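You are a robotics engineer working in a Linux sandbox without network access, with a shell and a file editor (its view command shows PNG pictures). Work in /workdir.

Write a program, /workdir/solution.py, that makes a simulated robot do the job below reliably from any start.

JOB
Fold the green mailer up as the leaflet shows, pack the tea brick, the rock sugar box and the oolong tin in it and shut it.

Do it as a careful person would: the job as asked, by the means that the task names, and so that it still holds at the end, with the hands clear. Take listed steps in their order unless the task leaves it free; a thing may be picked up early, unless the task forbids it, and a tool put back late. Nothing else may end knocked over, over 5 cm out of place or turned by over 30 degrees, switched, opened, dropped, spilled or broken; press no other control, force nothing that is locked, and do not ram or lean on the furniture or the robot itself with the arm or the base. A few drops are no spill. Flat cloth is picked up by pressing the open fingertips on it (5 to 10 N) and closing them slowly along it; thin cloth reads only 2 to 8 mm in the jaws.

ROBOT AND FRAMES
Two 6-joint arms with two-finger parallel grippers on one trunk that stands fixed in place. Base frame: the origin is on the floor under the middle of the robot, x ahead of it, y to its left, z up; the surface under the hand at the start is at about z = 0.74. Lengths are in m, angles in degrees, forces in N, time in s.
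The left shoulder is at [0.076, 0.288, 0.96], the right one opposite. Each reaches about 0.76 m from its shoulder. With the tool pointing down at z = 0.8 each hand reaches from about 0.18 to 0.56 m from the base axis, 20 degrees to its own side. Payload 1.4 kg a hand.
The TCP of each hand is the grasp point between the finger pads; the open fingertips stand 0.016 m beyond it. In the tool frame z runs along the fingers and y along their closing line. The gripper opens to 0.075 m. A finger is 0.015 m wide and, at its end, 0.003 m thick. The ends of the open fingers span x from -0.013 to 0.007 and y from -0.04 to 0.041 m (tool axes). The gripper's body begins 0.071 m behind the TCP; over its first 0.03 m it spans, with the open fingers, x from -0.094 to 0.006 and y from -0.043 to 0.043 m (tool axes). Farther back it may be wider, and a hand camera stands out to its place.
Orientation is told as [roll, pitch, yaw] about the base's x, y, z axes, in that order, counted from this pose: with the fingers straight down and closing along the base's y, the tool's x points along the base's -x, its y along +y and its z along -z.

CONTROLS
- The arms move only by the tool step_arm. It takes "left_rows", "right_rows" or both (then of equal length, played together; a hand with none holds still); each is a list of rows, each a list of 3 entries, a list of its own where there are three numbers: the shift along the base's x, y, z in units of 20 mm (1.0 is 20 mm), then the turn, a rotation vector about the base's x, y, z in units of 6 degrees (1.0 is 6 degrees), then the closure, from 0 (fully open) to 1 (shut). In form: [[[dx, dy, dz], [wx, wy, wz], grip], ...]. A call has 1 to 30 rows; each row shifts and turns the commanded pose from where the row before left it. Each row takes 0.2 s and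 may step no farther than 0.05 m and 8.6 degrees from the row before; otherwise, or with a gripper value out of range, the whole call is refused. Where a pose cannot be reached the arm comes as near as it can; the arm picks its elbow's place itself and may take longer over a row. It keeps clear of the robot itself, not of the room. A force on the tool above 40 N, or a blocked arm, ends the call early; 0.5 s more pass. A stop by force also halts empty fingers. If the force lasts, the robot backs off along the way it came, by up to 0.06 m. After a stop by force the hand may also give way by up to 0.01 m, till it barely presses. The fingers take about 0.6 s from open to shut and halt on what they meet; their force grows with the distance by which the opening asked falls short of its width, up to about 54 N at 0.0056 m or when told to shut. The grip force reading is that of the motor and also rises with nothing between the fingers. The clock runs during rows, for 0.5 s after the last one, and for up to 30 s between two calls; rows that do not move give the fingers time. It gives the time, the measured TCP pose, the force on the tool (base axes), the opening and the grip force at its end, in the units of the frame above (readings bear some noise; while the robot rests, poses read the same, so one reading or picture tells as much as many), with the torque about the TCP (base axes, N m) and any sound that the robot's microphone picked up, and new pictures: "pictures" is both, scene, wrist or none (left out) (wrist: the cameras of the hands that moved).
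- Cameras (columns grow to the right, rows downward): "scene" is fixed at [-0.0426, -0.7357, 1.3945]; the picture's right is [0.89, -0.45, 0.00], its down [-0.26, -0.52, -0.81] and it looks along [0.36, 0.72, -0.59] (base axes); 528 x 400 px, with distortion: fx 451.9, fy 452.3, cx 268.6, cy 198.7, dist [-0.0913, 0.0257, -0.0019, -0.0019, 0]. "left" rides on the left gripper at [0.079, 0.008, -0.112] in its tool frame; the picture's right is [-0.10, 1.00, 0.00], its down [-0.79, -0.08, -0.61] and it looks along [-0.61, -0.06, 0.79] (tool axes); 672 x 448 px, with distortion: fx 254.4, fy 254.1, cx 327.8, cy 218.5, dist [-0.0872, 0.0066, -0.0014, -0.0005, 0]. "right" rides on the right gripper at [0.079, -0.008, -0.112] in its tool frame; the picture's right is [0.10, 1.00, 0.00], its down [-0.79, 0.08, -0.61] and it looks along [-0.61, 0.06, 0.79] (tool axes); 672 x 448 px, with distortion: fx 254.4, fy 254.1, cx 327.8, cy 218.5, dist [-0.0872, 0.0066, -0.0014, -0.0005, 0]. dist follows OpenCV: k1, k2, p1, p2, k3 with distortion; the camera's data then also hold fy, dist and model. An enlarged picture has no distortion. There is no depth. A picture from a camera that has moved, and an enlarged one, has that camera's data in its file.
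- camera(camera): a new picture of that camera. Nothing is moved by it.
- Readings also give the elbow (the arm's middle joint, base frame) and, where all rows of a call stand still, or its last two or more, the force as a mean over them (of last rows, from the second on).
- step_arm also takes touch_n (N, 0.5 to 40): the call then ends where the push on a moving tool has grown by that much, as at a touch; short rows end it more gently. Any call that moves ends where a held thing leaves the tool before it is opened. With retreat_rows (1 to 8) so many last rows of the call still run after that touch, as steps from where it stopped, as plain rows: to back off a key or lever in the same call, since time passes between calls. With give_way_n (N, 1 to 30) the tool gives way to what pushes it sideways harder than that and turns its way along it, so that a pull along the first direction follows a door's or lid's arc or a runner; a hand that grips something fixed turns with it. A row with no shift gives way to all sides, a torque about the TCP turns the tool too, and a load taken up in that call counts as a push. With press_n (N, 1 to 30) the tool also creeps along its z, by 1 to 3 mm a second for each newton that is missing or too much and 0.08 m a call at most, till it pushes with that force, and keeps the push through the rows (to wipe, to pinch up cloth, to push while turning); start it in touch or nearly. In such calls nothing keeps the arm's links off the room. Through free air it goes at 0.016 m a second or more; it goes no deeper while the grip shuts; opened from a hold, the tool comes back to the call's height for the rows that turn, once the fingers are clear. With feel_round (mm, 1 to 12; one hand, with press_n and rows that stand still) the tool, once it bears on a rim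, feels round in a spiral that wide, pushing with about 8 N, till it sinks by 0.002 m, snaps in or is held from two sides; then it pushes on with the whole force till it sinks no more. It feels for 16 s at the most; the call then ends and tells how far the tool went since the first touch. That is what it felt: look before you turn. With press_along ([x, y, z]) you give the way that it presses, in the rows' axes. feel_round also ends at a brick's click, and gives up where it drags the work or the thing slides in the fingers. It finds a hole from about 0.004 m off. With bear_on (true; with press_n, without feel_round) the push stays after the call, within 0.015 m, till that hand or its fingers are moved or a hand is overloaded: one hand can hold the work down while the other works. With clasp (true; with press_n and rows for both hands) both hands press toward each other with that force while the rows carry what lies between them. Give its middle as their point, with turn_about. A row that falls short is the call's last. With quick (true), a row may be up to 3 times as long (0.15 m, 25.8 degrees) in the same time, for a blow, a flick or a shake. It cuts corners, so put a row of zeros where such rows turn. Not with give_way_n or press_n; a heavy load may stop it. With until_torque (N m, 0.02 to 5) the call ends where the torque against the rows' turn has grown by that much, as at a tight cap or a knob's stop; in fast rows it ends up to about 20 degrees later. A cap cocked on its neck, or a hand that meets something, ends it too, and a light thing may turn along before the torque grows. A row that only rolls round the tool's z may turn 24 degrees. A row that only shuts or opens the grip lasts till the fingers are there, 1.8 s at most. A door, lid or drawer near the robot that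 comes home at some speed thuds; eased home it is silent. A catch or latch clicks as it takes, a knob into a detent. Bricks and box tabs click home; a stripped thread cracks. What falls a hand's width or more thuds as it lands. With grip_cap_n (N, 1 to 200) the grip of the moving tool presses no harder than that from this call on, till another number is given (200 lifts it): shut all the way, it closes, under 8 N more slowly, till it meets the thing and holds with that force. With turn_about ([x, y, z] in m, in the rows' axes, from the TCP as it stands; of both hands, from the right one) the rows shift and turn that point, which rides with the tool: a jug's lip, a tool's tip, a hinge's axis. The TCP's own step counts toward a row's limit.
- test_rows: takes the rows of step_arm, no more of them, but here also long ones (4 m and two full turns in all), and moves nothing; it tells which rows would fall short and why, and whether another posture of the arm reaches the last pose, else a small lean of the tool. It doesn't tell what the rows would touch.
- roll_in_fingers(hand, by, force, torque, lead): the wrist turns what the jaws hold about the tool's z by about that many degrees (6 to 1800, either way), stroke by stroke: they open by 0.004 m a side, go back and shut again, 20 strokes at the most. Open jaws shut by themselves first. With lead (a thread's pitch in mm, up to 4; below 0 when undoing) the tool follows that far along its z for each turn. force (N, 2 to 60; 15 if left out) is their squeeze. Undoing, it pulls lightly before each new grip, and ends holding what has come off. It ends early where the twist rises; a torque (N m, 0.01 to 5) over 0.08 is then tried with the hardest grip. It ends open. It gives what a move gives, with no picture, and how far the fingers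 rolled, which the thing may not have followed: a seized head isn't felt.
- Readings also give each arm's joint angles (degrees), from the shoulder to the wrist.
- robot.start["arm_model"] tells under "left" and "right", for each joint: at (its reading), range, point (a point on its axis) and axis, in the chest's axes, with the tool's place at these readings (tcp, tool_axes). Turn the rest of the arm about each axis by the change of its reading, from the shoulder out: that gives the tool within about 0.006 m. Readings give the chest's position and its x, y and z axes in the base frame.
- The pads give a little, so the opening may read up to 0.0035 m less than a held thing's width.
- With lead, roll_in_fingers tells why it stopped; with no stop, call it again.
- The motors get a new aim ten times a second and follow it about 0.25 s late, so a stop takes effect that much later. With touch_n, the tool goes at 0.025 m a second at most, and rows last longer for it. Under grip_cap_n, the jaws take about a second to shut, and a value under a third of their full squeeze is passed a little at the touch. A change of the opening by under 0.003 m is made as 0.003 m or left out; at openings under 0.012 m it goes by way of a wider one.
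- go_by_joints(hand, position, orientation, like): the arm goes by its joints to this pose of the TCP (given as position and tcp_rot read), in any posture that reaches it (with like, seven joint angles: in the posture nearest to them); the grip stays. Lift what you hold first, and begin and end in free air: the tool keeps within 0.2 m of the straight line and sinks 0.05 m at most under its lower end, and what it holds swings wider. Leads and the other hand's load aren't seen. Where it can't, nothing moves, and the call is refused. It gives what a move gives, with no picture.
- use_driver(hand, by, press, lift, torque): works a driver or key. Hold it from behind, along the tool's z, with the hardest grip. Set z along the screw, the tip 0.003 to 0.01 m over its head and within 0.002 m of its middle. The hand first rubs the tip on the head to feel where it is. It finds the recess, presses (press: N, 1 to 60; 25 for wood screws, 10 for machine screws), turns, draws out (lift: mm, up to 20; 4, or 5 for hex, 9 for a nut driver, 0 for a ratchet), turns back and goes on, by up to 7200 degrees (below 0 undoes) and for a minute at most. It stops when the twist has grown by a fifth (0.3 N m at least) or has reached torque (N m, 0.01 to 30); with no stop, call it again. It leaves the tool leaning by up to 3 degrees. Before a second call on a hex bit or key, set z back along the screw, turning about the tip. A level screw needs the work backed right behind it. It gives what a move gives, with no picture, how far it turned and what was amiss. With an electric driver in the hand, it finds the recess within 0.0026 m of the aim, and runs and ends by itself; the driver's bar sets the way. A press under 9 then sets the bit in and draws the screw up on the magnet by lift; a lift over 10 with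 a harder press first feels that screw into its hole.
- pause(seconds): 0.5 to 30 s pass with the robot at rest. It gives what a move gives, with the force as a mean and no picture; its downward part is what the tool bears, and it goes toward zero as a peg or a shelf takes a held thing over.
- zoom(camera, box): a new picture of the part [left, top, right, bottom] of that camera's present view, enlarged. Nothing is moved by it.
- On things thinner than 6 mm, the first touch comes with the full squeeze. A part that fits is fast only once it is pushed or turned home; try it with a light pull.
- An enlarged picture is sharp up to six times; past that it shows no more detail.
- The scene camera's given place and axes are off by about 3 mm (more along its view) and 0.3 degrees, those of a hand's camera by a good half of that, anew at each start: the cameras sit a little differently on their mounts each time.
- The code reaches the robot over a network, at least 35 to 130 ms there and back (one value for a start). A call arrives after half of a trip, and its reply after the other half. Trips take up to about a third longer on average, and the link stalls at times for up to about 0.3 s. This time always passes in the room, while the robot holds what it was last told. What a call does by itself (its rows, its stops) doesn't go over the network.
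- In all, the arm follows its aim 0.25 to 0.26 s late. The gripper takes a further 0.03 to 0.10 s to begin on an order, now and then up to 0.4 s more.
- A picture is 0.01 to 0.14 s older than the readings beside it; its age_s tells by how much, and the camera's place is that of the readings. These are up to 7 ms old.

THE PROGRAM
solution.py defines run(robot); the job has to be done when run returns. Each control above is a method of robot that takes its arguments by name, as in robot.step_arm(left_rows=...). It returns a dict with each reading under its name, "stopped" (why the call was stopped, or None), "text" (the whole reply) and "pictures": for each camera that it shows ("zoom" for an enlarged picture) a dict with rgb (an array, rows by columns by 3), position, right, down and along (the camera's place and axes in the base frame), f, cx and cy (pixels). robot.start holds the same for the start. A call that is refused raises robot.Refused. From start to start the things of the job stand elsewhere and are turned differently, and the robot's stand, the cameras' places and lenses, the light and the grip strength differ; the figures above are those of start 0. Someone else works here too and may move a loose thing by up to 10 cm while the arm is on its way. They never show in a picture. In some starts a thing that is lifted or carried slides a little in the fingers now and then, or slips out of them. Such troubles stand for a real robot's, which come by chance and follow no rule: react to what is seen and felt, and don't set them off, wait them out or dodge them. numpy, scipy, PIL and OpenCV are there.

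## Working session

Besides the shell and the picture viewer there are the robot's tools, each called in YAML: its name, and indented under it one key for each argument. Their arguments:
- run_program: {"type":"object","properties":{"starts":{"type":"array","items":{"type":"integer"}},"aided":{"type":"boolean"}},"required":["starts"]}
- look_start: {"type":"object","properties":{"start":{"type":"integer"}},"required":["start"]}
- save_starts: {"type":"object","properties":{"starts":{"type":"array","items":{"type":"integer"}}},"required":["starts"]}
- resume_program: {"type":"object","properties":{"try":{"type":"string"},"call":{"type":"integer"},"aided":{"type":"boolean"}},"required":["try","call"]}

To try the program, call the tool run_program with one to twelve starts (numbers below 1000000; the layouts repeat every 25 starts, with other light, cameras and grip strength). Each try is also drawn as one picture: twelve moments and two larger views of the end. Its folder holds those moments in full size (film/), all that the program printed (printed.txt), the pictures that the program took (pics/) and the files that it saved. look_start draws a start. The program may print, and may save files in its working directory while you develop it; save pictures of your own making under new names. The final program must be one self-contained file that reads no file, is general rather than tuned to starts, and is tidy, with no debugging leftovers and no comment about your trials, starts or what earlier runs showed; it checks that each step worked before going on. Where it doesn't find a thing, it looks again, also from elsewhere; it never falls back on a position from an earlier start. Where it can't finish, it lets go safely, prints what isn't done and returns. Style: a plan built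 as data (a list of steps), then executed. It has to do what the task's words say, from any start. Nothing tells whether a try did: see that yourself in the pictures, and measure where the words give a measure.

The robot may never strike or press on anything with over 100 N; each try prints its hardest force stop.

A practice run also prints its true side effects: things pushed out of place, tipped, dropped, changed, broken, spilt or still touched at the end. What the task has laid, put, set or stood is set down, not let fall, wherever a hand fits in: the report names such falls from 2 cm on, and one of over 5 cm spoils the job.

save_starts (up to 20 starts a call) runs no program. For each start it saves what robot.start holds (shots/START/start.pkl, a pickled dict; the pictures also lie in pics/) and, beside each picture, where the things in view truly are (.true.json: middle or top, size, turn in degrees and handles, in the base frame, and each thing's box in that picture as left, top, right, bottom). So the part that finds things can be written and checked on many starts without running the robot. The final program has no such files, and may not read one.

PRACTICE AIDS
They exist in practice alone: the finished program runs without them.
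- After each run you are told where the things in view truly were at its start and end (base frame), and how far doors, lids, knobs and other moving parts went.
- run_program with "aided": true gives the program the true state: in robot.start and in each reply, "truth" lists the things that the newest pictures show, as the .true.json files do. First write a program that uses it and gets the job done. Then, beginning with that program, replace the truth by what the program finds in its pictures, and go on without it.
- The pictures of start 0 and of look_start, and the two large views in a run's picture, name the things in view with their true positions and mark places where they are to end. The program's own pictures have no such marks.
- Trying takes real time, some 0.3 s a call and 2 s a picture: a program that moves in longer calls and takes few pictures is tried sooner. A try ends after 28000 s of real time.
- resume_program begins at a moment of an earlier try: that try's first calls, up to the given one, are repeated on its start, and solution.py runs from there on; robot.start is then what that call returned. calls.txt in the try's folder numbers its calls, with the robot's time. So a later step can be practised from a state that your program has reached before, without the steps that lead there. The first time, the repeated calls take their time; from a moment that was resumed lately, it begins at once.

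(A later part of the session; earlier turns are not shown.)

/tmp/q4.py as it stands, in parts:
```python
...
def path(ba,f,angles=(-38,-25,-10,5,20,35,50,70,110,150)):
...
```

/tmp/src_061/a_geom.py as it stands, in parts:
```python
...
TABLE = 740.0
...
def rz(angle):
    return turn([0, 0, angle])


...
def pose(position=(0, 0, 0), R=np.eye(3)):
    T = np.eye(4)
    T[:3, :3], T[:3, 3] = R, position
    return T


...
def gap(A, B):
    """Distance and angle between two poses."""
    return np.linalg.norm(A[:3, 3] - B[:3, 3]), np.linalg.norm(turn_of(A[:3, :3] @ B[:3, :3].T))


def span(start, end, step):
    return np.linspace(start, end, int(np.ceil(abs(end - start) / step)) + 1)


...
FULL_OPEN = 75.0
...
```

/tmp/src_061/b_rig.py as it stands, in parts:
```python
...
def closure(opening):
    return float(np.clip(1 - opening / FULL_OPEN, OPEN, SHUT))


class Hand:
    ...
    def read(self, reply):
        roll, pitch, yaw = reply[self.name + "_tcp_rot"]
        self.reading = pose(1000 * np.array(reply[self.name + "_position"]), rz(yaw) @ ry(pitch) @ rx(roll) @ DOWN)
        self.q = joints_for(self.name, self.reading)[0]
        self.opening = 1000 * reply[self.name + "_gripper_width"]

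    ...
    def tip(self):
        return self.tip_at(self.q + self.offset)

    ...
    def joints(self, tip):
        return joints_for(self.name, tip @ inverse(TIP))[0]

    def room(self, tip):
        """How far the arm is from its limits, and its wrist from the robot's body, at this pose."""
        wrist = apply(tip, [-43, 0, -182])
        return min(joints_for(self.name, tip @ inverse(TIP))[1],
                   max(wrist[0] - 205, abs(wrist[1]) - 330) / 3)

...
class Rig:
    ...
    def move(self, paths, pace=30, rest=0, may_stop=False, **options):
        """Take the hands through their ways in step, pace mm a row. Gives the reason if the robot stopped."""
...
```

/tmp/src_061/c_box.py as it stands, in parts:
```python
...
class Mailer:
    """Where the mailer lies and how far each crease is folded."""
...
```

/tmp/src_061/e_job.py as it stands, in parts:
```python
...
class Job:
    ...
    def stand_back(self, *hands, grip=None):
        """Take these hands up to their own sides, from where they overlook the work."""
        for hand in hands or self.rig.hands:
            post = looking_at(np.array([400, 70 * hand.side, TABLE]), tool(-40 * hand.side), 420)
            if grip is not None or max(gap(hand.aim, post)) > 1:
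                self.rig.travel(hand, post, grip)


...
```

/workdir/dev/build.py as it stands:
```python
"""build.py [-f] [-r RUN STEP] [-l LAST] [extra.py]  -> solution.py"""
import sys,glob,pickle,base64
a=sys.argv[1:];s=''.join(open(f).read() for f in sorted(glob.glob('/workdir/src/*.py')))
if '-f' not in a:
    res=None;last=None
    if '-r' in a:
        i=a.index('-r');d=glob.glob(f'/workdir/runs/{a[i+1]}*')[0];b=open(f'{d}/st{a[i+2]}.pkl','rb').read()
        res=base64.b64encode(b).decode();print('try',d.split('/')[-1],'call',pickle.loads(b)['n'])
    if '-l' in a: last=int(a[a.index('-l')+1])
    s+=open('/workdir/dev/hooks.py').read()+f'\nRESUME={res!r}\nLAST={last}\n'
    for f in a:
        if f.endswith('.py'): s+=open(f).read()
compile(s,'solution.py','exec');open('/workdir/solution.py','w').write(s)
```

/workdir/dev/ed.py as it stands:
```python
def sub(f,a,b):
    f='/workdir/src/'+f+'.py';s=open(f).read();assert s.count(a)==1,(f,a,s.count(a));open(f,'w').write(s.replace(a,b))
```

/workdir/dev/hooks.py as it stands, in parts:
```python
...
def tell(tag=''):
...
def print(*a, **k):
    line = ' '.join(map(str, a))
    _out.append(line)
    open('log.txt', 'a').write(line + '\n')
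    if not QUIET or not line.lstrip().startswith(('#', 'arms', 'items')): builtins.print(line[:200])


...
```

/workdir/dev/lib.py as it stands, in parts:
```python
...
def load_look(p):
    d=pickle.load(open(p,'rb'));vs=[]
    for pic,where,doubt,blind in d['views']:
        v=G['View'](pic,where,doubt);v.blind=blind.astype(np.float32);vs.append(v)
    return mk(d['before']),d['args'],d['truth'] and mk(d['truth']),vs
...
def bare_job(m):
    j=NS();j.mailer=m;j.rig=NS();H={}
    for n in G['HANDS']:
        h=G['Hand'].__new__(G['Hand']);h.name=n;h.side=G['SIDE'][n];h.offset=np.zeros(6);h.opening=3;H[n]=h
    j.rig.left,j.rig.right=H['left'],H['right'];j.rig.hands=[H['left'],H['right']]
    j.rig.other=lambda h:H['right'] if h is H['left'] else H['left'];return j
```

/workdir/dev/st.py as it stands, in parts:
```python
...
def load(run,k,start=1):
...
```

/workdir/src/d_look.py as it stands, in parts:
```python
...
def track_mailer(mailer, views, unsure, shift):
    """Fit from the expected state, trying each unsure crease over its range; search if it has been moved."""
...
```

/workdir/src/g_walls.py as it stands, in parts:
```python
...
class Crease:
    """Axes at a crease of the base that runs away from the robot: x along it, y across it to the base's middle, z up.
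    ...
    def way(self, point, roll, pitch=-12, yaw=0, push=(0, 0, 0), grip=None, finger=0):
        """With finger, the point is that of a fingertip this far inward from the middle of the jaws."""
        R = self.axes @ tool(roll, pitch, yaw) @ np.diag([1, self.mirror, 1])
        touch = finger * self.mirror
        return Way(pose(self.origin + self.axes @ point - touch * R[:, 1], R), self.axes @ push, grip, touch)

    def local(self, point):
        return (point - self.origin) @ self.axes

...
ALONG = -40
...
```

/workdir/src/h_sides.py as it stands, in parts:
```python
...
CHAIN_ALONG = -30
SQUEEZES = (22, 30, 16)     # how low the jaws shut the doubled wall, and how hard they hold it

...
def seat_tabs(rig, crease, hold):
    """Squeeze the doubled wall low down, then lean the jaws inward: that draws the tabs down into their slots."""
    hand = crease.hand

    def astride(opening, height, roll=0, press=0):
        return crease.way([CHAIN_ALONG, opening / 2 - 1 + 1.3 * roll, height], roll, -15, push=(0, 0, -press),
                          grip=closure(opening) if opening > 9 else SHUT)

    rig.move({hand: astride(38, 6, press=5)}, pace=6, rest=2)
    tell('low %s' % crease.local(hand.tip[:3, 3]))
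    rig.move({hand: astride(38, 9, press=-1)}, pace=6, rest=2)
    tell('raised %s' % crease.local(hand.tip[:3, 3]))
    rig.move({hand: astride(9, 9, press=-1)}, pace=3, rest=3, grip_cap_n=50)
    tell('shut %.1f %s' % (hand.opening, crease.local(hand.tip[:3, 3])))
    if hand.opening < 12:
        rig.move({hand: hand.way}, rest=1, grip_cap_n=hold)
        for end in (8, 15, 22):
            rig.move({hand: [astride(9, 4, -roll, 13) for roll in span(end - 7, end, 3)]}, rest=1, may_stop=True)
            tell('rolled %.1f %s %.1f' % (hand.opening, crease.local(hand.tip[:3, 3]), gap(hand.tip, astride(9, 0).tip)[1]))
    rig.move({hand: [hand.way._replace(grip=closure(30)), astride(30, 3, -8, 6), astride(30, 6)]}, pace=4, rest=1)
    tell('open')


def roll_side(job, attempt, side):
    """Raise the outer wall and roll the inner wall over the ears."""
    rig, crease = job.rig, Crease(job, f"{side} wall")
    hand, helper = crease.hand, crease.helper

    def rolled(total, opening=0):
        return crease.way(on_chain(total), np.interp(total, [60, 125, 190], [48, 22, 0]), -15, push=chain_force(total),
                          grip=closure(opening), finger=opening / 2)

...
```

```bash
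cd /workdir && python3 - <<'E'
import sys; sys.path.insert(0,'dev')
from ed import sub
s=open('src/h_sides.py').read()
a=s.index('    rig.move({hand: astride(38, 6, press=5)}'); b=s.index('def roll_side')
new='''    rig.move({hand: astride(38, 6, press=5)}, pace=6, rest=2)
    rig.move({hand: astride(38, 10, press=-1)}, pace=6, rest=2)
    tell('raised %s' % crease.local(hand.tip[:3, 3]))
    rig.move({hand: astride(9, 10, press=-1)}, pace=3, rest=3, grip_cap_n=50)
    tell('shut %.1f %s' % (hand.opening, crease.local(hand.tip[:3, 3])))
    if hand.opening < 12:
        rig.move({hand: hand.way}, rest=1, grip_cap_n=hold)
        for lean in (8, 15, 22):
            stop = rig.move({hand: [astride(9, 4, -roll, 13) for roll in span(lean - 7, lean, 3)]}, rest=1, may_stop=True)
            tell('rolled %.1f %s %.1f' % (hand.opening, crease.local(hand.tip[:3, 3]), gap(hand.tip, astride(9, 0).tip)[1]))
            if stop or rig.clicks >= TABS:
                break
    rig.move({hand: hand.way._replace(grip=closure(30), push=0.5 * hand.way.push)}, may_stop=True)
    rig.move({hand: [astride(30, 3, -8, 6), astride(30, 6)]}, pace=4, rest=1)
    tell('open')


'''
s=s[:a]+new+s[b:]
s=s.replace('SQUEEZES = (22, 30, 16)     # how low the jaws shut the doubled wall, and how hard they hold it','TABS = 2\nSQUEEZES = (22, 22, 30, 16)     # how hard the jaws hold the doubled wall while they lean, try by try')
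s=s.replace('def roll_side(job, attempt, side):','def roll_side(job, side):').replace('roll_side(job, attempt, side)','roll_side(job, side)')
open('src/h_sides.py','w').write(s)
E
cat dev/lib.py; grep -n "reach\|look\|\[" runs/061_start0/log.txt | sed -n 1,30p; grep -n "reach\|look\|\[" runs/061_start2/log.txt | sed -n 1,24p
```

```text
"""G = all names of the program (offline); load_look(path), load_job(run,k)"""
import glob,pickle,numpy as np,copy
np.set_printoptions(precision=1,suppress=True,linewidth=200)
G={}
exec(''.join(open(f).read() for f in sorted(glob.glob('/workdir/src/*.py'))),G)
def mk(d):
    m=G['Mailer'](d['pose']);vars(m).update(d);return m
def load_look(p):
    d=pickle.load(open(p,'rb'));vs=[]
    for pic,where,doubt,blind in d['views']:
        v=G['View'](pic,where,doubt);v.blind=blind.astype(np.float32);vs.append(v)
    return mk(d['before']),d['args'],d['truth'] and mk(d['truth']),vs
class NS: pass
def bare_job(m):
    j=NS();j.mailer=m;j.rig=NS();H={}
    for n in G['HANDS']:
        h=G['Hand'].__new__(G['Hand']);h.name=n;h.side=G['SIDE'][n];h.offset=np.zeros(6);h.opening=3;H[n]=h
    j.rig.left,j.rig.right=H['left'],H['right'];j.rig.hands=[H['left'],H['right']]
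    j.rig.other=lambda h:H['right'] if h is H['left'] else H['left'];return j
1:#5 [0] find the flat mailer (2s) @407,-11,-37 | T@400,-20,-37
2:arms [-1.8  0.1  0.5  4.5  1.7 -2.7] [ 2.  -0.6  0.9 -1.8  1.2  1.3] misfit 1.36 12
3:#33 [1] gauge the arms (1s) @394,-8,-34 | T@400,-20,-37
4:#44 hover [-6.4 -3.1  0. ] 1.9 T@400,-20,-37
5:#50 gripped 44.6 of 45 [-2.9 -1.9 -2.1] T@400,-20,-37
6:#55 down [-1.7  0.2 -1.4] T@400,-20,-37
7:#58 [2] set aside what is in the way (1s) @394,-8,-34 | T@400,-20,-37
8:#62 look s601 m0.09 d [-8.  13.9] 2.4 
10:#72 look s587 m0.07 d [-8.1 14.9] 1.5 
12:#82 look s611 m0.06 d [-8.4 15. ] 2.2 
13:#82 [3] lay the blank straight (1s) @401,4,-2 | T@409,-11,-4
14:arms [-1.8  0.3  0.8  4.3  1.7 -2.6] [ 2.2 -0.1  0.7 -1.8  1.   1.3] misfit 2.00 16
15:#117 [4] gauge the arms at the work spot (2s) @400,3,-1 | T@409,-11,-4
16:#131 look s445 m0.10 d [-8.4 13.3] 2.5 
17:start the front crease: a pose is out of reach
18:#145 look s628 m0.05 d [-9.2 15.3] 2.3 fr:6/9
19:#159 look s436 m0.08 d [-9.3 13.6] 2.6 
20:start the front crease: a pose is out of reach
21:#169 look s632 m0.04 d [-9.8 15.2] 2.4 fr:14/17
22:#182 look s435 m0.09 d [-9.2 14. ] 2.6 
23:#182 [5] start the front crease (3s) @405,21,-4 | T@414,7,-7 fr=22
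24:#200 look s507 m0.08 d [-10.4  15.7] 2.6 
25:#200 [6] start the back crease (1s) @404,20,-4 | T@414,4,-7 ba=41
28:#214 look s506 m0.08 d [-9.7 12.7] 2.6 RBE:-11/-6
29:#214 [7] stand the back wall up (1s) @405,18,-4 | T@415,5,-7 ba=74 li=-0 LBE=-6 RBE=-6
33:#232 look s527 m0.12 d [-9.1 13.2] 2.7 fr:80/83
34:#232 [8] stand the front wall up (2s) @406,18,-4 | T@415,5,-7 fr=83 LFE=-17 RFE=-17
35:#245 look s602 m0.15 d [-9.2 15.7] 1.8 
36:#245 [9] turn the front to the robot (1s) @430,-2,-90 | T@439,-18,-92 fr=77 ba=72
38:#259 look s584 m0.13 d [-9.1 15.6] 1.7 
1:#5 [0] find the flat mailer (2s) @376,132,-124 | T@373,136,-124
2:arms [-2.  -0.   0.7  3.5  0.5 -1.4] [ 0.9 -0.1  0.7  0.4 -0.8  0.8] misfit 1.50 12
3:#33 [1] gauge the arms (2s) @360,147,-122 | T@373,136,-124
4:#50 hover [-22.2  14.5   0. ] 0.0 T@373,136,-124
5:#55 hover [-0.1 -1.7  0. ] -0.0 T@373,136,-124
6:#61 gripped 51.7 of 53 [-1.9 -1.5 -3. ] T@373,136,-124
7:#69 down [-4.  -2.  -3.2] T@373,136,-124
8:#75 hover [-1.6  3.4  0. ] 0.5 T@373,136,-124
9:#80 gripped 41.3 of 42 [-2.2 -0.3 -1.5] T@373,136,-124
10:#88 down [-3.3  1.1 -1.4] T@373,136,-124
11:#96 hover [0.4 1.4 0. ] -0.1 T@373,136,-124
12:#100 gripped 44.7 of 45 [-0.9  0.2 -1.6] T@373,136,-124
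13:#106 down [-3.8  0.3 -3.1] T@373,136,-124
14:#109 [2] set aside what is in the way (1s) @360,147,-122 | T@373,136,-124
15:#113 look s624 m0.14 d [-14.1  11.9] 1.8 
17:#121 look s665 m0.10 d [-11.   10.2] 1.8 
19:#131 look s685 m0.07 d [-9.3  9.4] 1.3 
21:#141 look s719 m0.07 d [-7.4  8.1] 0.7 
22:#141 [3] lay the blank straight (1s) @397,3,-178 | T@404,-5,-179
23:arms [-1.7  1.4 -0.2  3.7  0.6 -1.2] [ 0.8  0.   0.8  0.1 -0.8  0.7] misfit 2.33 16
24:#177 [4] gauge the arms at the work spot (3s) @394,4,-178 | T@404,-5,-179
25:#191 look s682 m0.09 d [-6.3  9.3] 0.7 fr:2/6
26:#202 look s711 m0.05 d [-6.7  8.9] 0.7 fr:11/16
27:start the front crease: a pose is out of reach
```

```bash
cd /workdir && sed -n '117,147p' runs/061_start0/calls.txt | tr '\n' ';'; cat > /tmp/p1.py <<'E'
import sys; sys.path.insert(0,'dev')
from lib import *
globals().update(G)
st=pickle.load(open('runs/061_start0/st5.pkl','rb'))
m,args,t,vs=load_look('runs/061_start0/look131.pkl')
f=track_mailer(m,vs,*args); print(f.mailer['front'],t['front'],f.mailer.pose[:3,3],f.mailer.yaw)
j=bare_job(f.mailer)
c=Crease(j,'front'); h=c.hand; print(h.name)
for up in (0,4):
  for z,roll in ((22,up),(1,up),(1,-28),(1,-42),(1,-15)):
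    w=c.way([ALONG,11.5,z],roll,finger=FULL_OPEN/2); print(z,roll,h.room(w.tip),h.joints(w.tip))
w=c.way([ALONG,-120,60],50);print(h.room(w.tip),h.joints(w.tip))
E
python3 /tmp/p1.py
```

```text
117 279.6 s camera;118 282.3 s step_arm;119 287.9 s step_arm;120 288.9 s step_arm;121 289.9 s step_arm;122 292.3 s step_arm;123 298.8 s step_arm;124 301.3 s step_arm;125 304.4 s step_arm;126 306.1 s step_arm;127 307.3 s step_arm;128 313.6 s step_arm;129 313.6 s camera;130 313.7 s camera;131 313.8 s camera;132 319.5 s step_arm;133 320.5 s step_arm;134 321.4 s step_arm;135 322.4 s step_arm;136 324.8 s step_arm;137 331.4 s step_arm;138 332.4 s pause;139 334.0 s step_arm;140 335.6 s step_arm;141 337.6 s step_arm;142 342.4 s step_arm;143 342.4 s camera;144 342.5 s camera;145 342.6 s camera;146 347.5 s step_arm;147 348.5 s step_arm;8.40304974798412 9.3 [404.6  14.3 739.9] -4.497516118090735
right
22 0 52.41201321888705 [ 37.6  34.7 106.8  29.5  98.   41.4]
1 0 52.41201321888705 [ 37.6  37.6 107.8  25.6  98.   41.4]
1 -28 23.08775811091911 [ 46.4  56.5  73.2  64.9 116.8  51.3]
1 -42 -3.1986266424835605 [ 49.6  74.1  44.   91.2 123.5  58.4]
1 -15 42.470983033901135 [ 42.7  45.7  91.4  45.5 108.9  46. ]
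22 4 52.073504002172285 [ 36.1  33.2 110.6  24.5  94.8  40.5]
1 4 52.073504002172285 [ 36.1  36.3 111.5  20.5  94.8  40.5]
1 -28 23.08775811091911 [ 46.4  56.5  73.2  64.9 116.8  51.3]
1 -42 -3.1986266424835605 [ 49.6  74.1  44.   91.2 123.5  58.4]
1 -15 42.470983033901135 [ 42.7  45.7  91.4  45.5 108.9  46. ]
35.97895701853963 [ -0.9  22.9 139.   -4.   42.7  19. ]
```

```bash
cd /workdir && cat > /tmp/p1.py <<'E'
import sys; sys.path.insert(0,'dev')
from lib import *
globals().update(G)
for pitch in (-12,-16,-20,-24):
  out=[]
  for x,y,yaw in ((405,0,0),(417,0,0),(393,0,0),(405,24,0),(405,-24,0),(405,14,-4.5),(405,14,4.5),(415,20,-4),(415,20,4)):
    j=bare_job(Mailer(pose([x,y,TABLE],rz(yaw))))
    c=Crease(j,'front'); h=c.hand
    out.append(h.room(c.way([ALONG,11.5,1],-42,pitch,finger=FULL_OPEN/2).tip))
  print(pitch,np.array(out))
E
python3 /tmp/p1.py; for r in runs/061*; do echo $r; grep -A14 "\[4\]" $r/log.txt | sed '/\[5\]/q' | cut -c1-130; done
```

```text
-12 [ 6.8  5.1  8.1 -1.4 13.3 -3.2  7.8 -7.9  3.7]
-16 [12.1 10.9 13.   4.7 18.3  2.2 13.8 -0.9 10.4]
-20 [17.3 16.6 17.8 10.4 23.4  7.2 19.7  4.9 16.7]
-24 [22.5 22.2 22.7 15.8 28.6 12.1 25.6 10.3 23. ]
runs/061_start0
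#117 [4] gauge the arms at the work spot (2s) @400,3,-1 | T@409,-11,-4
#131 look s445 m0.10 d [-8.4 13.3] 2.5 
start the front crease: a pose is out of reach
#145 look s628 m0.05 d [-9.2 15.3] 2.3 fr:6/9
#159 look s436 m0.08 d [-9.3 13.6] 2.6 
start the front crease: a pose is out of reach
#169 look s632 m0.04 d [-9.8 15.2] 2.4 fr:14/17
#182 look s435 m0.09 d [-9.2 14. ] 2.6 
#182 [5] start the front crease (3s) @405,21,-4 | T@414,7,-7 fr=22
runs/061_start10
#140 [4] gauge the arms at the work spot (2s) @411,-10,1 | T@413,-19,0
#155 look s451 m0.09 d [-1.9  5.9] 1.2 
#167 look s461 m0.07 d [-2.   6.1] 0.7 
#167 [5] start the front crease (1s) @412,1,1 | T@414,-5,0 fr=21
runs/061_start2
#177 [4] gauge the arms at the work spot (3s) @394,4,-178 | T@404,-5,-179
#191 look s682 m0.09 d [-6.3  9.3] 0.7 fr:2/6
#202 look s711 m0.05 d [-6.7  8.9] 0.7 fr:11/16
start the front crease: a pose is out of reach
#213 look s785 m0.07 d [-7.9  8.3] 0.8 fr:9/16
#225 look s691 m0.07 d [-6.3  8.7] 1.5 fr:16/21
start the front crease: a pose is out of reach
#236 look s799 m0.05 d [-7.3  7.5] 1.5 fr:15/21
#250 look s695 m0.07 d [-7.2  8.4] 0.6 fr:17/23
#250 [5] start the front crease (3s) @401,-33,-177 | T@408,-41,-178 fr=23
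runs/061_start3
#170 [4] gauge the arms at the work spot (3s) @397,-1,-2 | T@392,4,-1
#185 look s470 m0.10 d [ 5.2 -6.6] -1.0 
  #193 stopped: stopped in row 9 (right hand): the held thing left the tool; the commanded pose is now the measured o
#199 look s489 m0.11 d [ 3.7 -6.1] -1.5 
#199 [5] start the front crease (1s) @395,12,-2 | T@391,18,-1 fr=20
runs/061_start4
#171 [4] gauge the arms at the work spot (3s) @398,6,-178 | T@401,-6,180
#186 look s719 m0.08 d [ 1.6 10.7] 1.4 fr:5/8
#198 look s715 m0.07 d [ 2.1 10.3] 1.1 fr:20/24
#198 [5] start the front crease (1s) @403,-10,-179 | T@401,-20,-180 fr=24
runs/061_start8
#160 [4] gauge the arms at the work spot (2s) @409,-15,3 | T@404,-9,4
#175 look s582 m0.10 d [ 7.3 -6.8] -0.7 
#189 look s573 m0.11 d [ 6.  -7.3] -0.5 
#189 [5] start the front crease (1s) @414,2,1 | T@408,9,2 fr=23
```

```bash
cd /workdir && python3 - <<'E'
import sys; sys.path.insert(0,'dev')
from ed import sub
sub('g_walls','''    for tip_over in (28, 42, 42, 42):
''','''    for tip_over, enough in ((28, 17), (42, 17), (42, 14), (42, 12)):
''')
sub('g_walls','''        def jaw(z, roll, press=0):
            return crease.way([ALONG, 11.5, z], roll, push=[0, 0, -press], finger=FULL_OPEN / 2)
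''','''        pitch = next((pitch for pitch in (-12, -16, -20)
                      if hand.room(crease.way([ALONG, 11.5, 1], -tip_over, pitch, finger=FULL_OPEN / 2).tip) > 3), -25)

        def jaw(z, roll, press=0):
            return crease.way([ALONG, 11.5, z], roll, pitch, push=[0, 0, -press], finger=FULL_OPEN / 2)
''')
sub('g_walls','''        job.stand_back(crease.helper)

        pitch''','''        job.stand_back(crease.helper)
        pitch''')
sub('g_walls','job.mailer["front"] > 17:','job.mailer["front"] > enough:')
E
python3 dev/build.py
```

```text
(no output)
```

run_program:
  starts: [3,4,5,6,7,8,9,11,12,13,14,15]
  aided: true

```text
start 3: the program ran to its end; ended at 1343 s after 576 calls; force stops 0; side effects: none; picture: runs/068_start3/film.png
truly, at the start (base frame, m): green mailer middle [0.333, -0.035, 0.741], turned -59.0 degrees; tea brick middle [0.303, -0.259, 0.749], turned -54.0 degrees; green mailer inside top [0.337, -0.033, 0.743], turned -59.0 degrees; rock sugar box middle [0.617, -0.127, 0.75], turned -76.0 degrees; oolong tin middle [0.358, 0.308, 0.75], turned 122.0 degrees; green mailer right front ear middle [0.321, -0.183, 0.741], turned to -0.0 degrees (shut 90.0, open 0.0); green mailer right wall top middle [0.415, -0.172, 0.741], turned to 0.0 degrees (shut 90.0, open 0.0); green mailer right outer wall middle [0.399, -0.144, 0.741], turned to -0.0 degrees (shut 90.0, open 0.0); green mailer right inner wall middle [0.432, -0.199, 0.741], turned to 0.0 degrees (shut 90.0, open 0.0); green mailer left outer wall middle [0.268, 0.075, 0.741], turned to -0.0 degrees (shut 90.0, open 0.0); green mailer left wall top middle [0.251, 0.102, 0.741], turned to 0.0 degrees (shut 90.0, open 0.0); green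 mailer left inner wall middle [0.235, 0.13, 0.741], turned to 0.0 degrees (shut 90.0, open 0.0); green mailer left front ear middle [0.197, 0.024, 0.741], turned to -0.0 degrees (shut 90.0, open 0.0); green mailer front wall middle [0.258, -0.08, 0.741], turned to 0.0 degrees (shut 90.0, open 0.0); green mailer left back ear middle [0.345, 0.114, 0.741], turned to 0.0 degrees (shut 90.0, open 0.0); green mailer right back ear middle [0.47, -0.094, 0.741], turned to 0.0 degrees (shut 90.0, open 0.0)
truly, at the end (base frame, m): green mailer left wall top middle [0.407, 0.101, 0.799], turned to 92.8 degrees (shut 90.0, open 0.0); green mailer right wall top middle [0.422, -0.089, 0.799], turned to 91.6 degrees (shut 90.0, open 0.0); green mailer left outer wall middle [0.407, 0.104, 0.771], turned to 89.5 degrees (shut 90.0, open 0.0); green mailer left lid wing middle [0.408, 0.093, 0.776], turned to 88.9 degrees (shut 90.0, open 0.0); green mailer left inner wall middle [0.408, 0.097, 0.771], turned to 86.5 degrees (shut 90.0, open 0.0); green mailer right outer wall middle [0.422, -0.092, 0.771], turned to 89.5 degrees (shut 90.0, open 0.0); green mailer right lid wing middle [0.421, -0.081, 0.776], turned to 88.9 degrees (shut 90.0, open 0.0); green mailer right inner wall middle [0.422, -0.085, 0.771], turned to 87.7 degrees (shut 90.0, open 0.0); green mailer lid middle [0.415, 0.006, 0.797], turned to 91.1 degrees (shut 90.0, open 0.0); green mailer front wall middle [0.355, 0.001, 0.77], turned to 89.1 degrees (shut 90.0, open 0.0)
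truly, parts that move: green mailer right front ear turns from 90 (shut) to 0 (open) degrees: -0 at the start, -66.9 to 154 on the way, 89.5 at the end; green mailer right wall top turns from 90 (shut) to 0 (open) degrees: 0 at the start, 0 to 97.8 on the way, 91.6 at the end; green mailer right outer wall turns from 90 (shut) to 0 (open) degrees: -0 at the start, -0 to 90.5 on the way, 89.5 at the end; green mailer right inner wall turns from 90 (shut) to 0 (open) degrees: 0 at the start, 0 to 110.6 on the way, 87.7 at the end; green mailer left outer wall turns from 90 (shut) to 0 (open) degrees: -0 at the start, -0 to 90.5 on the way, 89.5 at the end; green mailer left wall top turns from 90 (shut) to 0 (open) degrees: 0 at the start, 0 to 99.2 on the way, 92.8 at the end; green mailer left inner wall turns from 90 (shut) to 0 (open) degrees: 0 at the start, 0 to 109.9 on the way, 86.5 at the end; green mailer left front ear turns from 90 (shut) to 0 (open) degrees: -0 at the start, -66.9 to 156.2 on the way, 89.5 at the end
END fr=89 ba=91 li=91 fl=89 LFE=90 LBE=90 LW=90 LT=93 LI=86 LG=89 RFE=90 RBE=90 RW=90 RT=92 RI=88 RG=89

start 4: the program ran to its end; ended at 1413 s after 600 calls; force stops 0; side effects: none; picture: runs/068_start4/film.png
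truly, at the start (base frame, m): green mailer middle [0.446, 0.029, 0.741], turned -128.0 degrees; tea brick middle [0.437, -0.287, 0.749], turned -113.0 degrees; green mailer inside top [0.449, 0.027, 0.743], turned -128.0 degrees; rock sugar box middle [0.363, -0.252, 0.75], turned 88.0 degrees; oolong tin middle [0.494, 0.299, 0.75], turned -98.0 degrees; green mailer right inner wall middle [0.329, -0.123, 0.741], turned to 0.0 degrees (shut 90.0, open 0.0); green mailer right wall top middle [0.348, -0.097, 0.741], turned to 0.0 degrees (shut 90.0, open 0.0); green mailer right outer wall middle [0.368, -0.072, 0.741], turned to -0.0 degrees (shut 90.0, open 0.0); green mailer right front ear middle [0.303, -0.014, 0.741], turned to -0.0 degrees (shut 90.0, open 0.0); green mailer right back ear middle [0.441, -0.119, 0.741], turned to 0.0 degrees (shut 90.0, open 0.0); green mailer front wall middle [0.376, 0.083, 0.741], turned to 0.0 degrees (shut 90.0, open 0.0); green mailer right lid wing middle [0.519, -0.163, 0.741], turned to 0.0 degrees (shut 90.0, open 0.0); green mailer back wall middle [0.516, -0.024, 0.741], turned to -0.0 degrees (shut 90.0, open 0.0); green mailer left front ear middle [0.451, 0.178, 0.741], turned to -0.0 degrees (shut 90.0, open 0.0); green mailer lid middle [0.584, -0.077, 0.741], turned to -0.0 degrees (shut 90.0, open 0.0); green mailer left outer wall middle [0.523, 0.131, 0.741], turned to -0.0 degrees (shut 90.0, open 0.0)
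truly, at the end (base frame, m): green mailer left wall top middle [0.422, 0.092, 0.799], turned to 93.2 degrees (shut 90.0, open 0.0); green mailer left outer wall middle [0.422, 0.095, 0.771], turned to 89.5 degrees (shut 90.0, open 0.0); green mailer left lid wing middle [0.424, 0.085, 0.776], turned to 88.9 degrees (shut 90.0, open 0.0); green mailer left inner wall middle [0.423, 0.088, 0.771], turned to 86.1 degrees (shut 90.0, open 0.0); green mailer right wall top middle [0.459, -0.095, 0.799], turned to 92.1 degrees (shut 90.0, open 0.0); green mailer right outer wall middle [0.46, -0.098, 0.771], turned to 89.5 degrees (shut 90.0, open 0.0); green mailer right lid wing middle [0.458, -0.087, 0.776], turned to 88.9 degrees (shut 90.0, open 0.0); green mailer right inner wall middle [0.459, -0.091, 0.771], turned to 87.2 degrees (shut 90.0, open 0.0); green mailer lid middle [0.441, -0.001, 0.797], turned to 91.1 degrees (shut 90.0, open 0.0); green mailer front wall middle [0.383, -0.013, 0.77], turned to 89.2 degrees (shut 90.0, open 0.0); green mailer back wall middle [0.498, 0.01, 0.771], turned to 91.2 degrees (shut 90.0, open 0.0)
truly, parts that move: green mailer right inner wall turns from 90 (shut) to 0 (open) degrees: 0 at the start, 0 to 111.7 on the way, 87.2 at the end; green mailer right wall top turns from 90 (shut) to 0 (open) degrees: 0 at the start, 0 to 98.8 on the way, 92.1 at the end; green mailer right outer wall turns from 90 (shut) to 0 (open) degrees: -0 at the start, -0 to 90.5 on the way, 89.5 at the end; green mailer right front ear turns from 90 (shut) to 0 (open) degrees: -0 at the start, -76.2 to 154.5 on the way, 89.5 at the end; green mailer right back ear turns from 90 (shut) to 0 (open) degrees: 0 at the start, -22.7 to 148.7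 on the way, 89.5 at the end; green mailer front wall turns from 90 (shut) to 0 (open) degrees: 0 at the start, 0 to 160.6 on the way, 89.2 at the end; green mailer right lid wing turns from 90 (shut) to 0 (open) degrees: 0 at the start, -1.4 to 98.4 on the way, 88.9 at the end; green mailer back wall turns from 90 (shut) to 0 (open) degrees: -0 at the start, -0.4 to 144.6 on the way, 91.2 at the end
bend the flap: the arm stopped: row 3 (row 3: the arm would meet the other arm; short by 0.005 m and 1.0 degrees)
END fr=89 ba=91 li=91 fl=89 LFE=90 LBE=90 LW=90 LT=93 LI=86 LG=89 RFE=90 RBE=90 RW=90 RT=92 RI=87 RG=89

start 5: the program ran to its end; ended at 1328 s after 570 calls; force stops 0; side effects: none; picture: runs/068_start5/film.png
truly, at the start (base frame, m): green mailer middle [0.377, -0.043, 0.741], turned -78.0 degrees; tea brick middle [0.302, -0.269, 0.749], turned 37.0 degrees; green mailer inside top [0.381, -0.043, 0.743], turned -78.0 degrees; rock sugar box middle [0.48, -0.301, 0.75], turned -15.0 degrees; oolong tin middle [0.312, 0.277, 0.75], turned 112.0 degrees; green mailer left outer wall middle [0.351, 0.082, 0.741], turned to -0.0 degrees (shut 90.0, open 0.0); green mailer left wall top middle [0.345, 0.113, 0.741], turned to 0.0 degrees (shut 90.0, open 0.0); green mailer left inner wall middle [0.338, 0.144, 0.741], turned to 0.0 degrees (shut 90.0, open 0.0); green mailer left front ear middle [0.268, 0.058, 0.741], turned to -0.0 degrees (shut 90.0, open 0.0); green mailer right front ear middle [0.317, -0.179, 0.741], turned to -0.0 degrees (shut 90.0, open 0.0); green mailer left back ear middle [0.438, 0.093, 0.741], turned to 0.0 degrees (shut 90.0, open 0.0); green mailer right wall top middle [0.41, -0.2, 0.741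], turned to 0.0 degrees (shut 90.0, open 0.0); green mailer right inner wall middle [0.416, -0.231, 0.741], turned to 0.0 degrees (shut 90.0, open 0.0); green mailer right outer wall middle [0.403, -0.168, 0.741], turned to -0.0 degrees (shut 90.0, open 0.0); green mailer front wall middle [0.291, -0.061, 0.741], turned to 0.0 degrees (shut 90.0, open 0.0); green mailer back wall middle [0.464, -0.025, 0.741], turned to -0.0 degrees (shut 90.0, open 0.0)
truly, at the end (base frame, m): green mailer middle [0.385, 0.017, 0.742], turned -103.0 degrees; tea brick middle [0.495, -0.373, 0.749], turned 0.0 degrees; green mailer inside top [0.389, 0.016, 0.743], turned -103.0 degrees; rock sugar box middle [0.385, -0.373, 0.75], turned 0.0 degrees; oolong tin middle [0.386, 0.372, 0.75], turned -167.0 degrees; green mailer right lid wing middle [0.453, -0.109, 0.853], turned to -1.4 degrees (shut 90.0, open 0.0); green mailer right inner wall middle [0.352, -0.13, 0.786], turned to 63.8 degrees (shut 90.0, open 0.0); green mailer left front ear middle [0.368, 0.121, 0.774], turned to 83.6 degrees (shut 90.0, open 0.0); green mailer left lid wing middle [0.501, 0.102, 0.853], turned to -1.3 degrees (shut 90.0, open 0.0); green mailer right wall top middle [0.35, -0.137, 0.756], turned to 32.0 degrees (shut 90.0, open 0.0); green mailer left inner wall middle [0.427, 0.204, 0.742], turned to 0.0 degrees (shut 90.0, open 0.0); green mailer left wall top middle [0.42, 0.173, 0.742], turned to 0.0 degrees (shut 90.0, open 0.0); green mailer right back ear middle [0.404, -0.092, 0.775], turned to 74.9 degrees (shut 90.0, open 0.0); green mailer left outer wall middle [0.413, 0.141, 0.742], turned to 0.2 degrees (shut 90.0, open 0.0); green mailer left back ear middle [0.449, 0.107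, 0.775], turned to 74.9 degrees (shut 90.0, open 0.0); green mailer right outer wall middle [0.357, -0.107, 0.748], turned to 12.2 degrees (shut 90.0, open 0.0)
truly, parts that move: green mailer left outer wall turns from 90 (shut) to 0 (open) degrees: -0 at the start, -0 to 1.6 on the way, 0.2 at the end; green mailer left wall top turns from 90 (shut) to 0 (open) degrees: 0 at the start, 0 to 0.1 on the way, 0 at the end; green mailer left inner wall turns from 90 (shut) to 0 (open) degrees: 0 at the start, 0 to 0 on the way, 0 at the end; green mailer left front ear turns from 90 (shut) to 0 (open) degrees: -0 at the start, -72 to 160.4 on the way, 83.6 at the end; green mailer right front ear turns from 90 (shut) to 0 (open) degrees: -0 at the start, -72 to -0 on the way, -26 at the end; green mailer left back ear turns from 90 (shut) to 0 (open) degrees: 0 at the start, -15.1 to 143.1 on the way, 74.9 at the end; green mailer right wall top turns from 90 (shut) to 0 (open) degrees: 0 at the start, 0 to 75 on the way, 32 at the end; green mailer right inner wall turns from 90 (shut) to 0 (open) degrees: 0 at the start, 0 to 122.9 on the way, 63.8 at the end
roll the right side wall over till it clicks: the tabs didn't click home
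roll the right side wall over till it clicks: the tabs didn't click home
roll the right side wall over till it clicks: the tabs didn't click home
FAILED at 14 roll the right side wall over till it clicks
END fr=78 ba=73 LFE=84 LBE=75 LG=-1 RFE=-26 RBE=75 RW=12 RT=32 RI=64 RG=-1

start 6: the program ran to its end; ended at 409 s after 187 calls; force stops 0; side effects: none; picture: runs/068_start6/film.png
truly, at the start (base frame, m): green mailer middle [0.406, -0.004, 0.741], turned -107.0 degrees; tea brick middle [0.388, -0.309, 0.749], turned -31.0 degrees; green mailer inside top [0.41, -0.005, 0.743], turned -107.0 degrees; rock sugar box middle [0.511, -0.383, 0.75], turned 25.0 degrees; oolong tin middle [0.313, 0.193, 0.75], turned -149.0 degrees; green mailer right inner wall middle [0.351, -0.187, 0.741], turned to 0.0 degrees (shut 90.0, open 0.0); green mailer front wall middle [0.322, 0.021, 0.741], turned to 0.0 degrees (shut 90.0, open 0.0); green mailer right wall top middle [0.36, -0.157, 0.741], turned to 0.0 degrees (shut 90.0, open 0.0); green mailer right outer wall middle [0.37, -0.126, 0.741], turned to -0.0 degrees (shut 90.0, open 0.0); green mailer right back ear middle [0.455, -0.144, 0.741], turned to 0.0 degrees (shut 90.0, open 0.0); green mailer left front ear middle [0.358, 0.137, 0.741], turned to -0.0 degrees (shut 90.0, open 0.0); green mailer right front ear middle [0.288, -0.095, 0.741], turned to -0.0 degrees (shut 90.0, open 0.0); green mailer right lid wing middle [0.544, -0.158, 0.741], turned to 0.0 degrees (shut 90.0, open 0.0); green mailer left outer wall middle [0.443, 0.119, 0.741], turned to -0.0 degrees (shut 90.0, open 0.0); green mailer left wall top middle [0.452, 0.15, 0.741], turned to 0.0 degrees (shut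 90.0, open 0.0); green mailer back wall middle [0.491, -0.029, 0.741], turned to -0.0 degrees (shut 90.0, open 0.0)
truly, at the end (base frame, m): green mailer middle [0.369, 0.051, 0.742], turned -172.0 degrees; tea brick middle [0.38, -0.377, 0.749], turned -1.0 degrees; green mailer inside top [0.369, 0.047, 0.743], turned -172.0 degrees; rock sugar box middle [0.511, -0.383, 0.75], turned 25.0 degrees; oolong tin middle [0.395, 0.366, 0.75], turned -36.0 degrees; green mailer front wall middle [0.357, 0.137, 0.746], turned to 8.4 degrees (shut 90.0, open 0.0); green mailer right front ear middle [0.237, 0.12, 0.746], turned to 0.1 degrees (shut 90.0, open 0.0); green mailer right outer wall middle [0.242, 0.034, 0.742], turned to 0.2 degrees (shut 90.0, open 0.0); green mailer right wall top middle [0.21, 0.03, 0.742], turned to -0.0 degrees (shut 90.0, open 0.0); green mailer right inner wall middle [0.179, 0.025, 0.742], turned to -0.0 degrees (shut 90.0, open 0.0); green mailer left front ear middle [0.477, 0.152, 0.746], turned to 0.0 degrees (shut 90.0, open 0.0); green mailer back wall middle [0.38, -0.037, 0.742], turned to -0.0 degrees (shut 90.0, open 0.0); green mailer right back ear middle [0.26, -0.051, 0.742], turned to 0.0 degrees (shut 90.0, open 0.0); green mailer left outer wall middle [0.495, 0.068, 0.742], turned to 0.0 degrees (shut 90.0, open 0.0); green mailer left wall top middle [0.527, 0.072, 0.742], turned to -0.0 degrees (shut 90.0, open 0.0); green mailer tuck flap middle [0.403, -0.204, 0.742], turned to 0.0 degrees (shut 90.0, open 0.0)
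truly, parts that move: green mailer right inner wall turns from 90 (shut) to 0 (open) degrees: 0 at the start, 0 to 0 on the way, -0 at the end; green mailer front wall turns from 90 (shut) to 0 (open) degrees: 0 at the start, 0 to 10.6 on the way, 8.4 at the end; green mailer right wall top turns from 90 (shut) to 0 (open) degrees: 0 at the start, 0 to 0 on the way, -0 at the end; green mailer right outer wall turns from 90 (shut) to 0 (open) degrees: -0 at the start, -0 to 0.5 on the way, 0.2 at the end; green mailer right back ear turns from 90 (shut) to 0 (open) degrees: 0 at the start, 0 to 0 on the way, 0 at the end; green mailer left front ear turns from 90 (shut) to 0 (open) degrees: -0 at the start, -0 to 0.1 on the way, 0 at the end; green mailer right front ear turns from 90 (shut) to 0 (open) degrees: -0 at the start, -0 to 0.1 on the way, 0.1 at the end; green mailer right lid wing turns from 90 (shut) to 0 (open) degrees: 0 at the start, 0 to 0.1 on the way, 0 at the end
start the front crease: the arm stopped: row 7 (row 7: the arm would meet the robot's body; short by 0.01 m and 2.0 degrees)
start the front crease: the arm stopped: row 18 (row 18: the arm would meet the robot's body; short by 0.005 m and 1.0 degrees)
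start the front crease: the arm stopped: row 7 (row 7: the arm would meet the robot's body; short by 0.006 m and 1.0 degrees)
FAILED at 5 start the front crease
END fr=8

start 7: the program ran to its end; ended at 1432 s after 651 calls; force stops 1, the hardest at 40 N; side effects: none; picture: runs/068_start7/film.png
truly, at the start (base frame, m): green mailer middle [0.363, 0.063, 0.741], turned -88.0 degrees; tea brick middle [0.432, -0.21, 0.749], turned -64.0 degrees; green mailer inside top [0.367, 0.063, 0.743], turned -88.0 degrees; rock sugar box middle [0.558, -0.197, 0.75], turned 8.0 degrees; oolong tin middle [0.446, 0.309, 0.75], turned -52.0 degrees; green mailer right inner wall middle [0.371, -0.128, 0.741], turned to 0.0 degrees (shut 90.0, open 0.0); green mailer right wall top middle [0.369, -0.096, 0.741], turned to 0.0 degrees (shut 90.0, open 0.0); green mailer right front ear middle [0.281, -0.061, 0.741], turned to -0.0 degrees (shut 90.0, open 0.0); green mailer right outer wall middle [0.368, -0.064, 0.741], turned to -0.0 degrees (shut 90.0, open 0.0); green mailer right back ear middle [0.454, -0.054, 0.741], turned to 0.0 degrees (shut 90.0, open 0.0); green mailer left front ear middle [0.271, 0.18, 0.741], turned to -0.0 degrees (shut 90.0, open 0.0); green mailer front wall middle [0.275, 0.06, 0.741], turned to 0.0 degrees (shut 90.0, open 0.0); green mailer left outer wall middle [0.357, 0.191, 0.741], turned to -0.0 degrees (shut 90.0, open 0.0); green mailer left wall top middle [0.356, 0.223, 0.741], turned to 0.0 degrees (shut 90.0, open 0.0); green mailer left inner wall middle [0.354, 0.255, 0.741], turned to 0.0 degrees (shut 90.0, open 0.0); green mailer left back ear middle [0.444, 0.188, 0.741], turned to 0.0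 degrees (shut 90.0, open 0.0)
truly, at the end (base frame, m): green mailer left wall top middle [0.43, 0.093, 0.799], turned to 93.6 degrees (shut 90.0, open 0.0); green mailer right wall top middle [0.448, -0.097, 0.799], turned to 92.4 degrees (shut 90.0, open 0.0); green mailer left outer wall middle [0.43, 0.096, 0.771], turned to 89.5 degrees (shut 90.0, open 0.0); green mailer left lid wing middle [0.431, 0.085, 0.776], turned to 88.9 degrees (shut 90.0, open 0.0); green mailer right outer wall middle [0.448, -0.1, 0.771], turned to 89.5 degrees (shut 90.0, open 0.0); green mailer left inner wall middle [0.43, 0.089, 0.771], turned to 85.7 degrees (shut 90.0, open 0.0); green mailer right lid wing middle [0.447, -0.089, 0.776], turned to 88.9 degrees (shut 90.0, open 0.0); green mailer right inner wall middle [0.447, -0.093, 0.771], turned to 86.9 degrees (shut 90.0, open 0.0); green mailer lid middle [0.439, -0.002, 0.797], turned to 91.2 degrees (shut 90.0, open 0.0); green mailer front wall middle [0.38, -0.008, 0.77], turned to 89.3 degrees (shut 90.0, open 0.0); green mailer back wall middle [0.497, 0.003, 0.771], turned to 91.1 degrees (shut 90.0, open 0.0)
truly, parts that move: green mailer right inner wall turns from 90 (shut) to 0 (open) degrees: 0 at the start, 0 to 109.8 on the way, 86.9 at the end; green mailer right wall top turns from 90 (shut) to 0 (open) degrees: 0 at the start, 0 to 97.8 on the way, 92.4 at the end; green mailer right front ear turns from 90 (shut) to 0 (open) degrees: -0 at the start, -68.6 to 151.3 on the way, 89.5 at the end; green mailer right outer wall turns from 90 (shut) to 0 (open) degrees: -0 at the start, -0 to 90.5 on the way, 89.5 at the end; green mailer right back ear turns from 90 (shut) to 0 (open) degrees: 0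 at the start, -5.1 to 149.5 on the way, 89.5 at the end; green mailer left front ear turns from 90 (shut) to 0 (open) degrees: -0 at the start, -68.6 to 159 on the way, 89.5 at the end; green mailer front wall turns from 90 (shut) to 0 (open) degrees: 0 at the start, 0 to 158.3 on the way, 89.3 at the end; green mailer left outer wall turns from 90 (shut) to 0 (open) degrees: -0 at the start, -0 to 90.5 on the way, 89.5 at the end
pack the rock sugar box: the rock sugar box isn't in the jaws
END fr=89 ba=91 li=91 fl=88 LFE=90 LBE=90 LW=90 LT=94 LI=86 LG=89 RFE=90 RBE=90 RW=90 RT=92 RI=87 RG=89

start 8: the program ran to its end; ended at 1354 s after 588 calls; force stops 0; side effects: none; picture: runs/068_start8/film.png
truly, at the start (base frame, m): green mailer middle [0.512, -0.031, 0.741], turned 64.0 degrees; tea brick middle [0.487, -0.304, 0.749], turned 40.0 degrees; green mailer inside top [0.509, -0.03, 0.743], turned 64.0 degrees; rock sugar box middle [0.629, -0.33, 0.75], turned 55.0 degrees; oolong tin middle [0.509, 0.254, 0.75], turned 13.0 degrees; green mailer tuck flap middle [0.282, 0.083, 0.741], turned to -0.0 degrees (shut 90.0, open 0.0); green mailer lid middle [0.356, 0.046, 0.741], turned to -0.0 degrees (shut 90.0, open 0.0); green mailer left lid wing middle [0.307, -0.05, 0.741], turned to 0.0 degrees (shut 90.0, open 0.0); green mailer left inner wall middle [0.427, -0.203, 0.741], turned to 0.0 degrees (shut 90.0, open 0.0); green mailer right lid wing middle [0.403, 0.144, 0.741], turned to 0.0 degrees (shut 90.0, open 0.0); green mailer back wall middle [0.433, 0.008, 0.741], turned to -0.0 degrees (shut 90.0, open 0.0); green mailer left wall top middle [0.441, -0.175, 0.741], turned to 0.0 degrees (shut 90.0, open 0.0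); green mailer left back ear middle [0.381, -0.101, 0.741], turned to 0.0 degrees (shut 90.0, open 0.0); green mailer left outer wall middle [0.455, -0.146, 0.741], turned to -0.0 degrees (shut 90.0, open 0.0); green mailer right back ear middle [0.488, 0.116, 0.741], turned to 0.0 degrees (shut 90.0, open 0.0); green mailer left front ear middle [0.536, -0.178, 0.741], turned to -0.0 degrees (shut 90.0, open 0.0)
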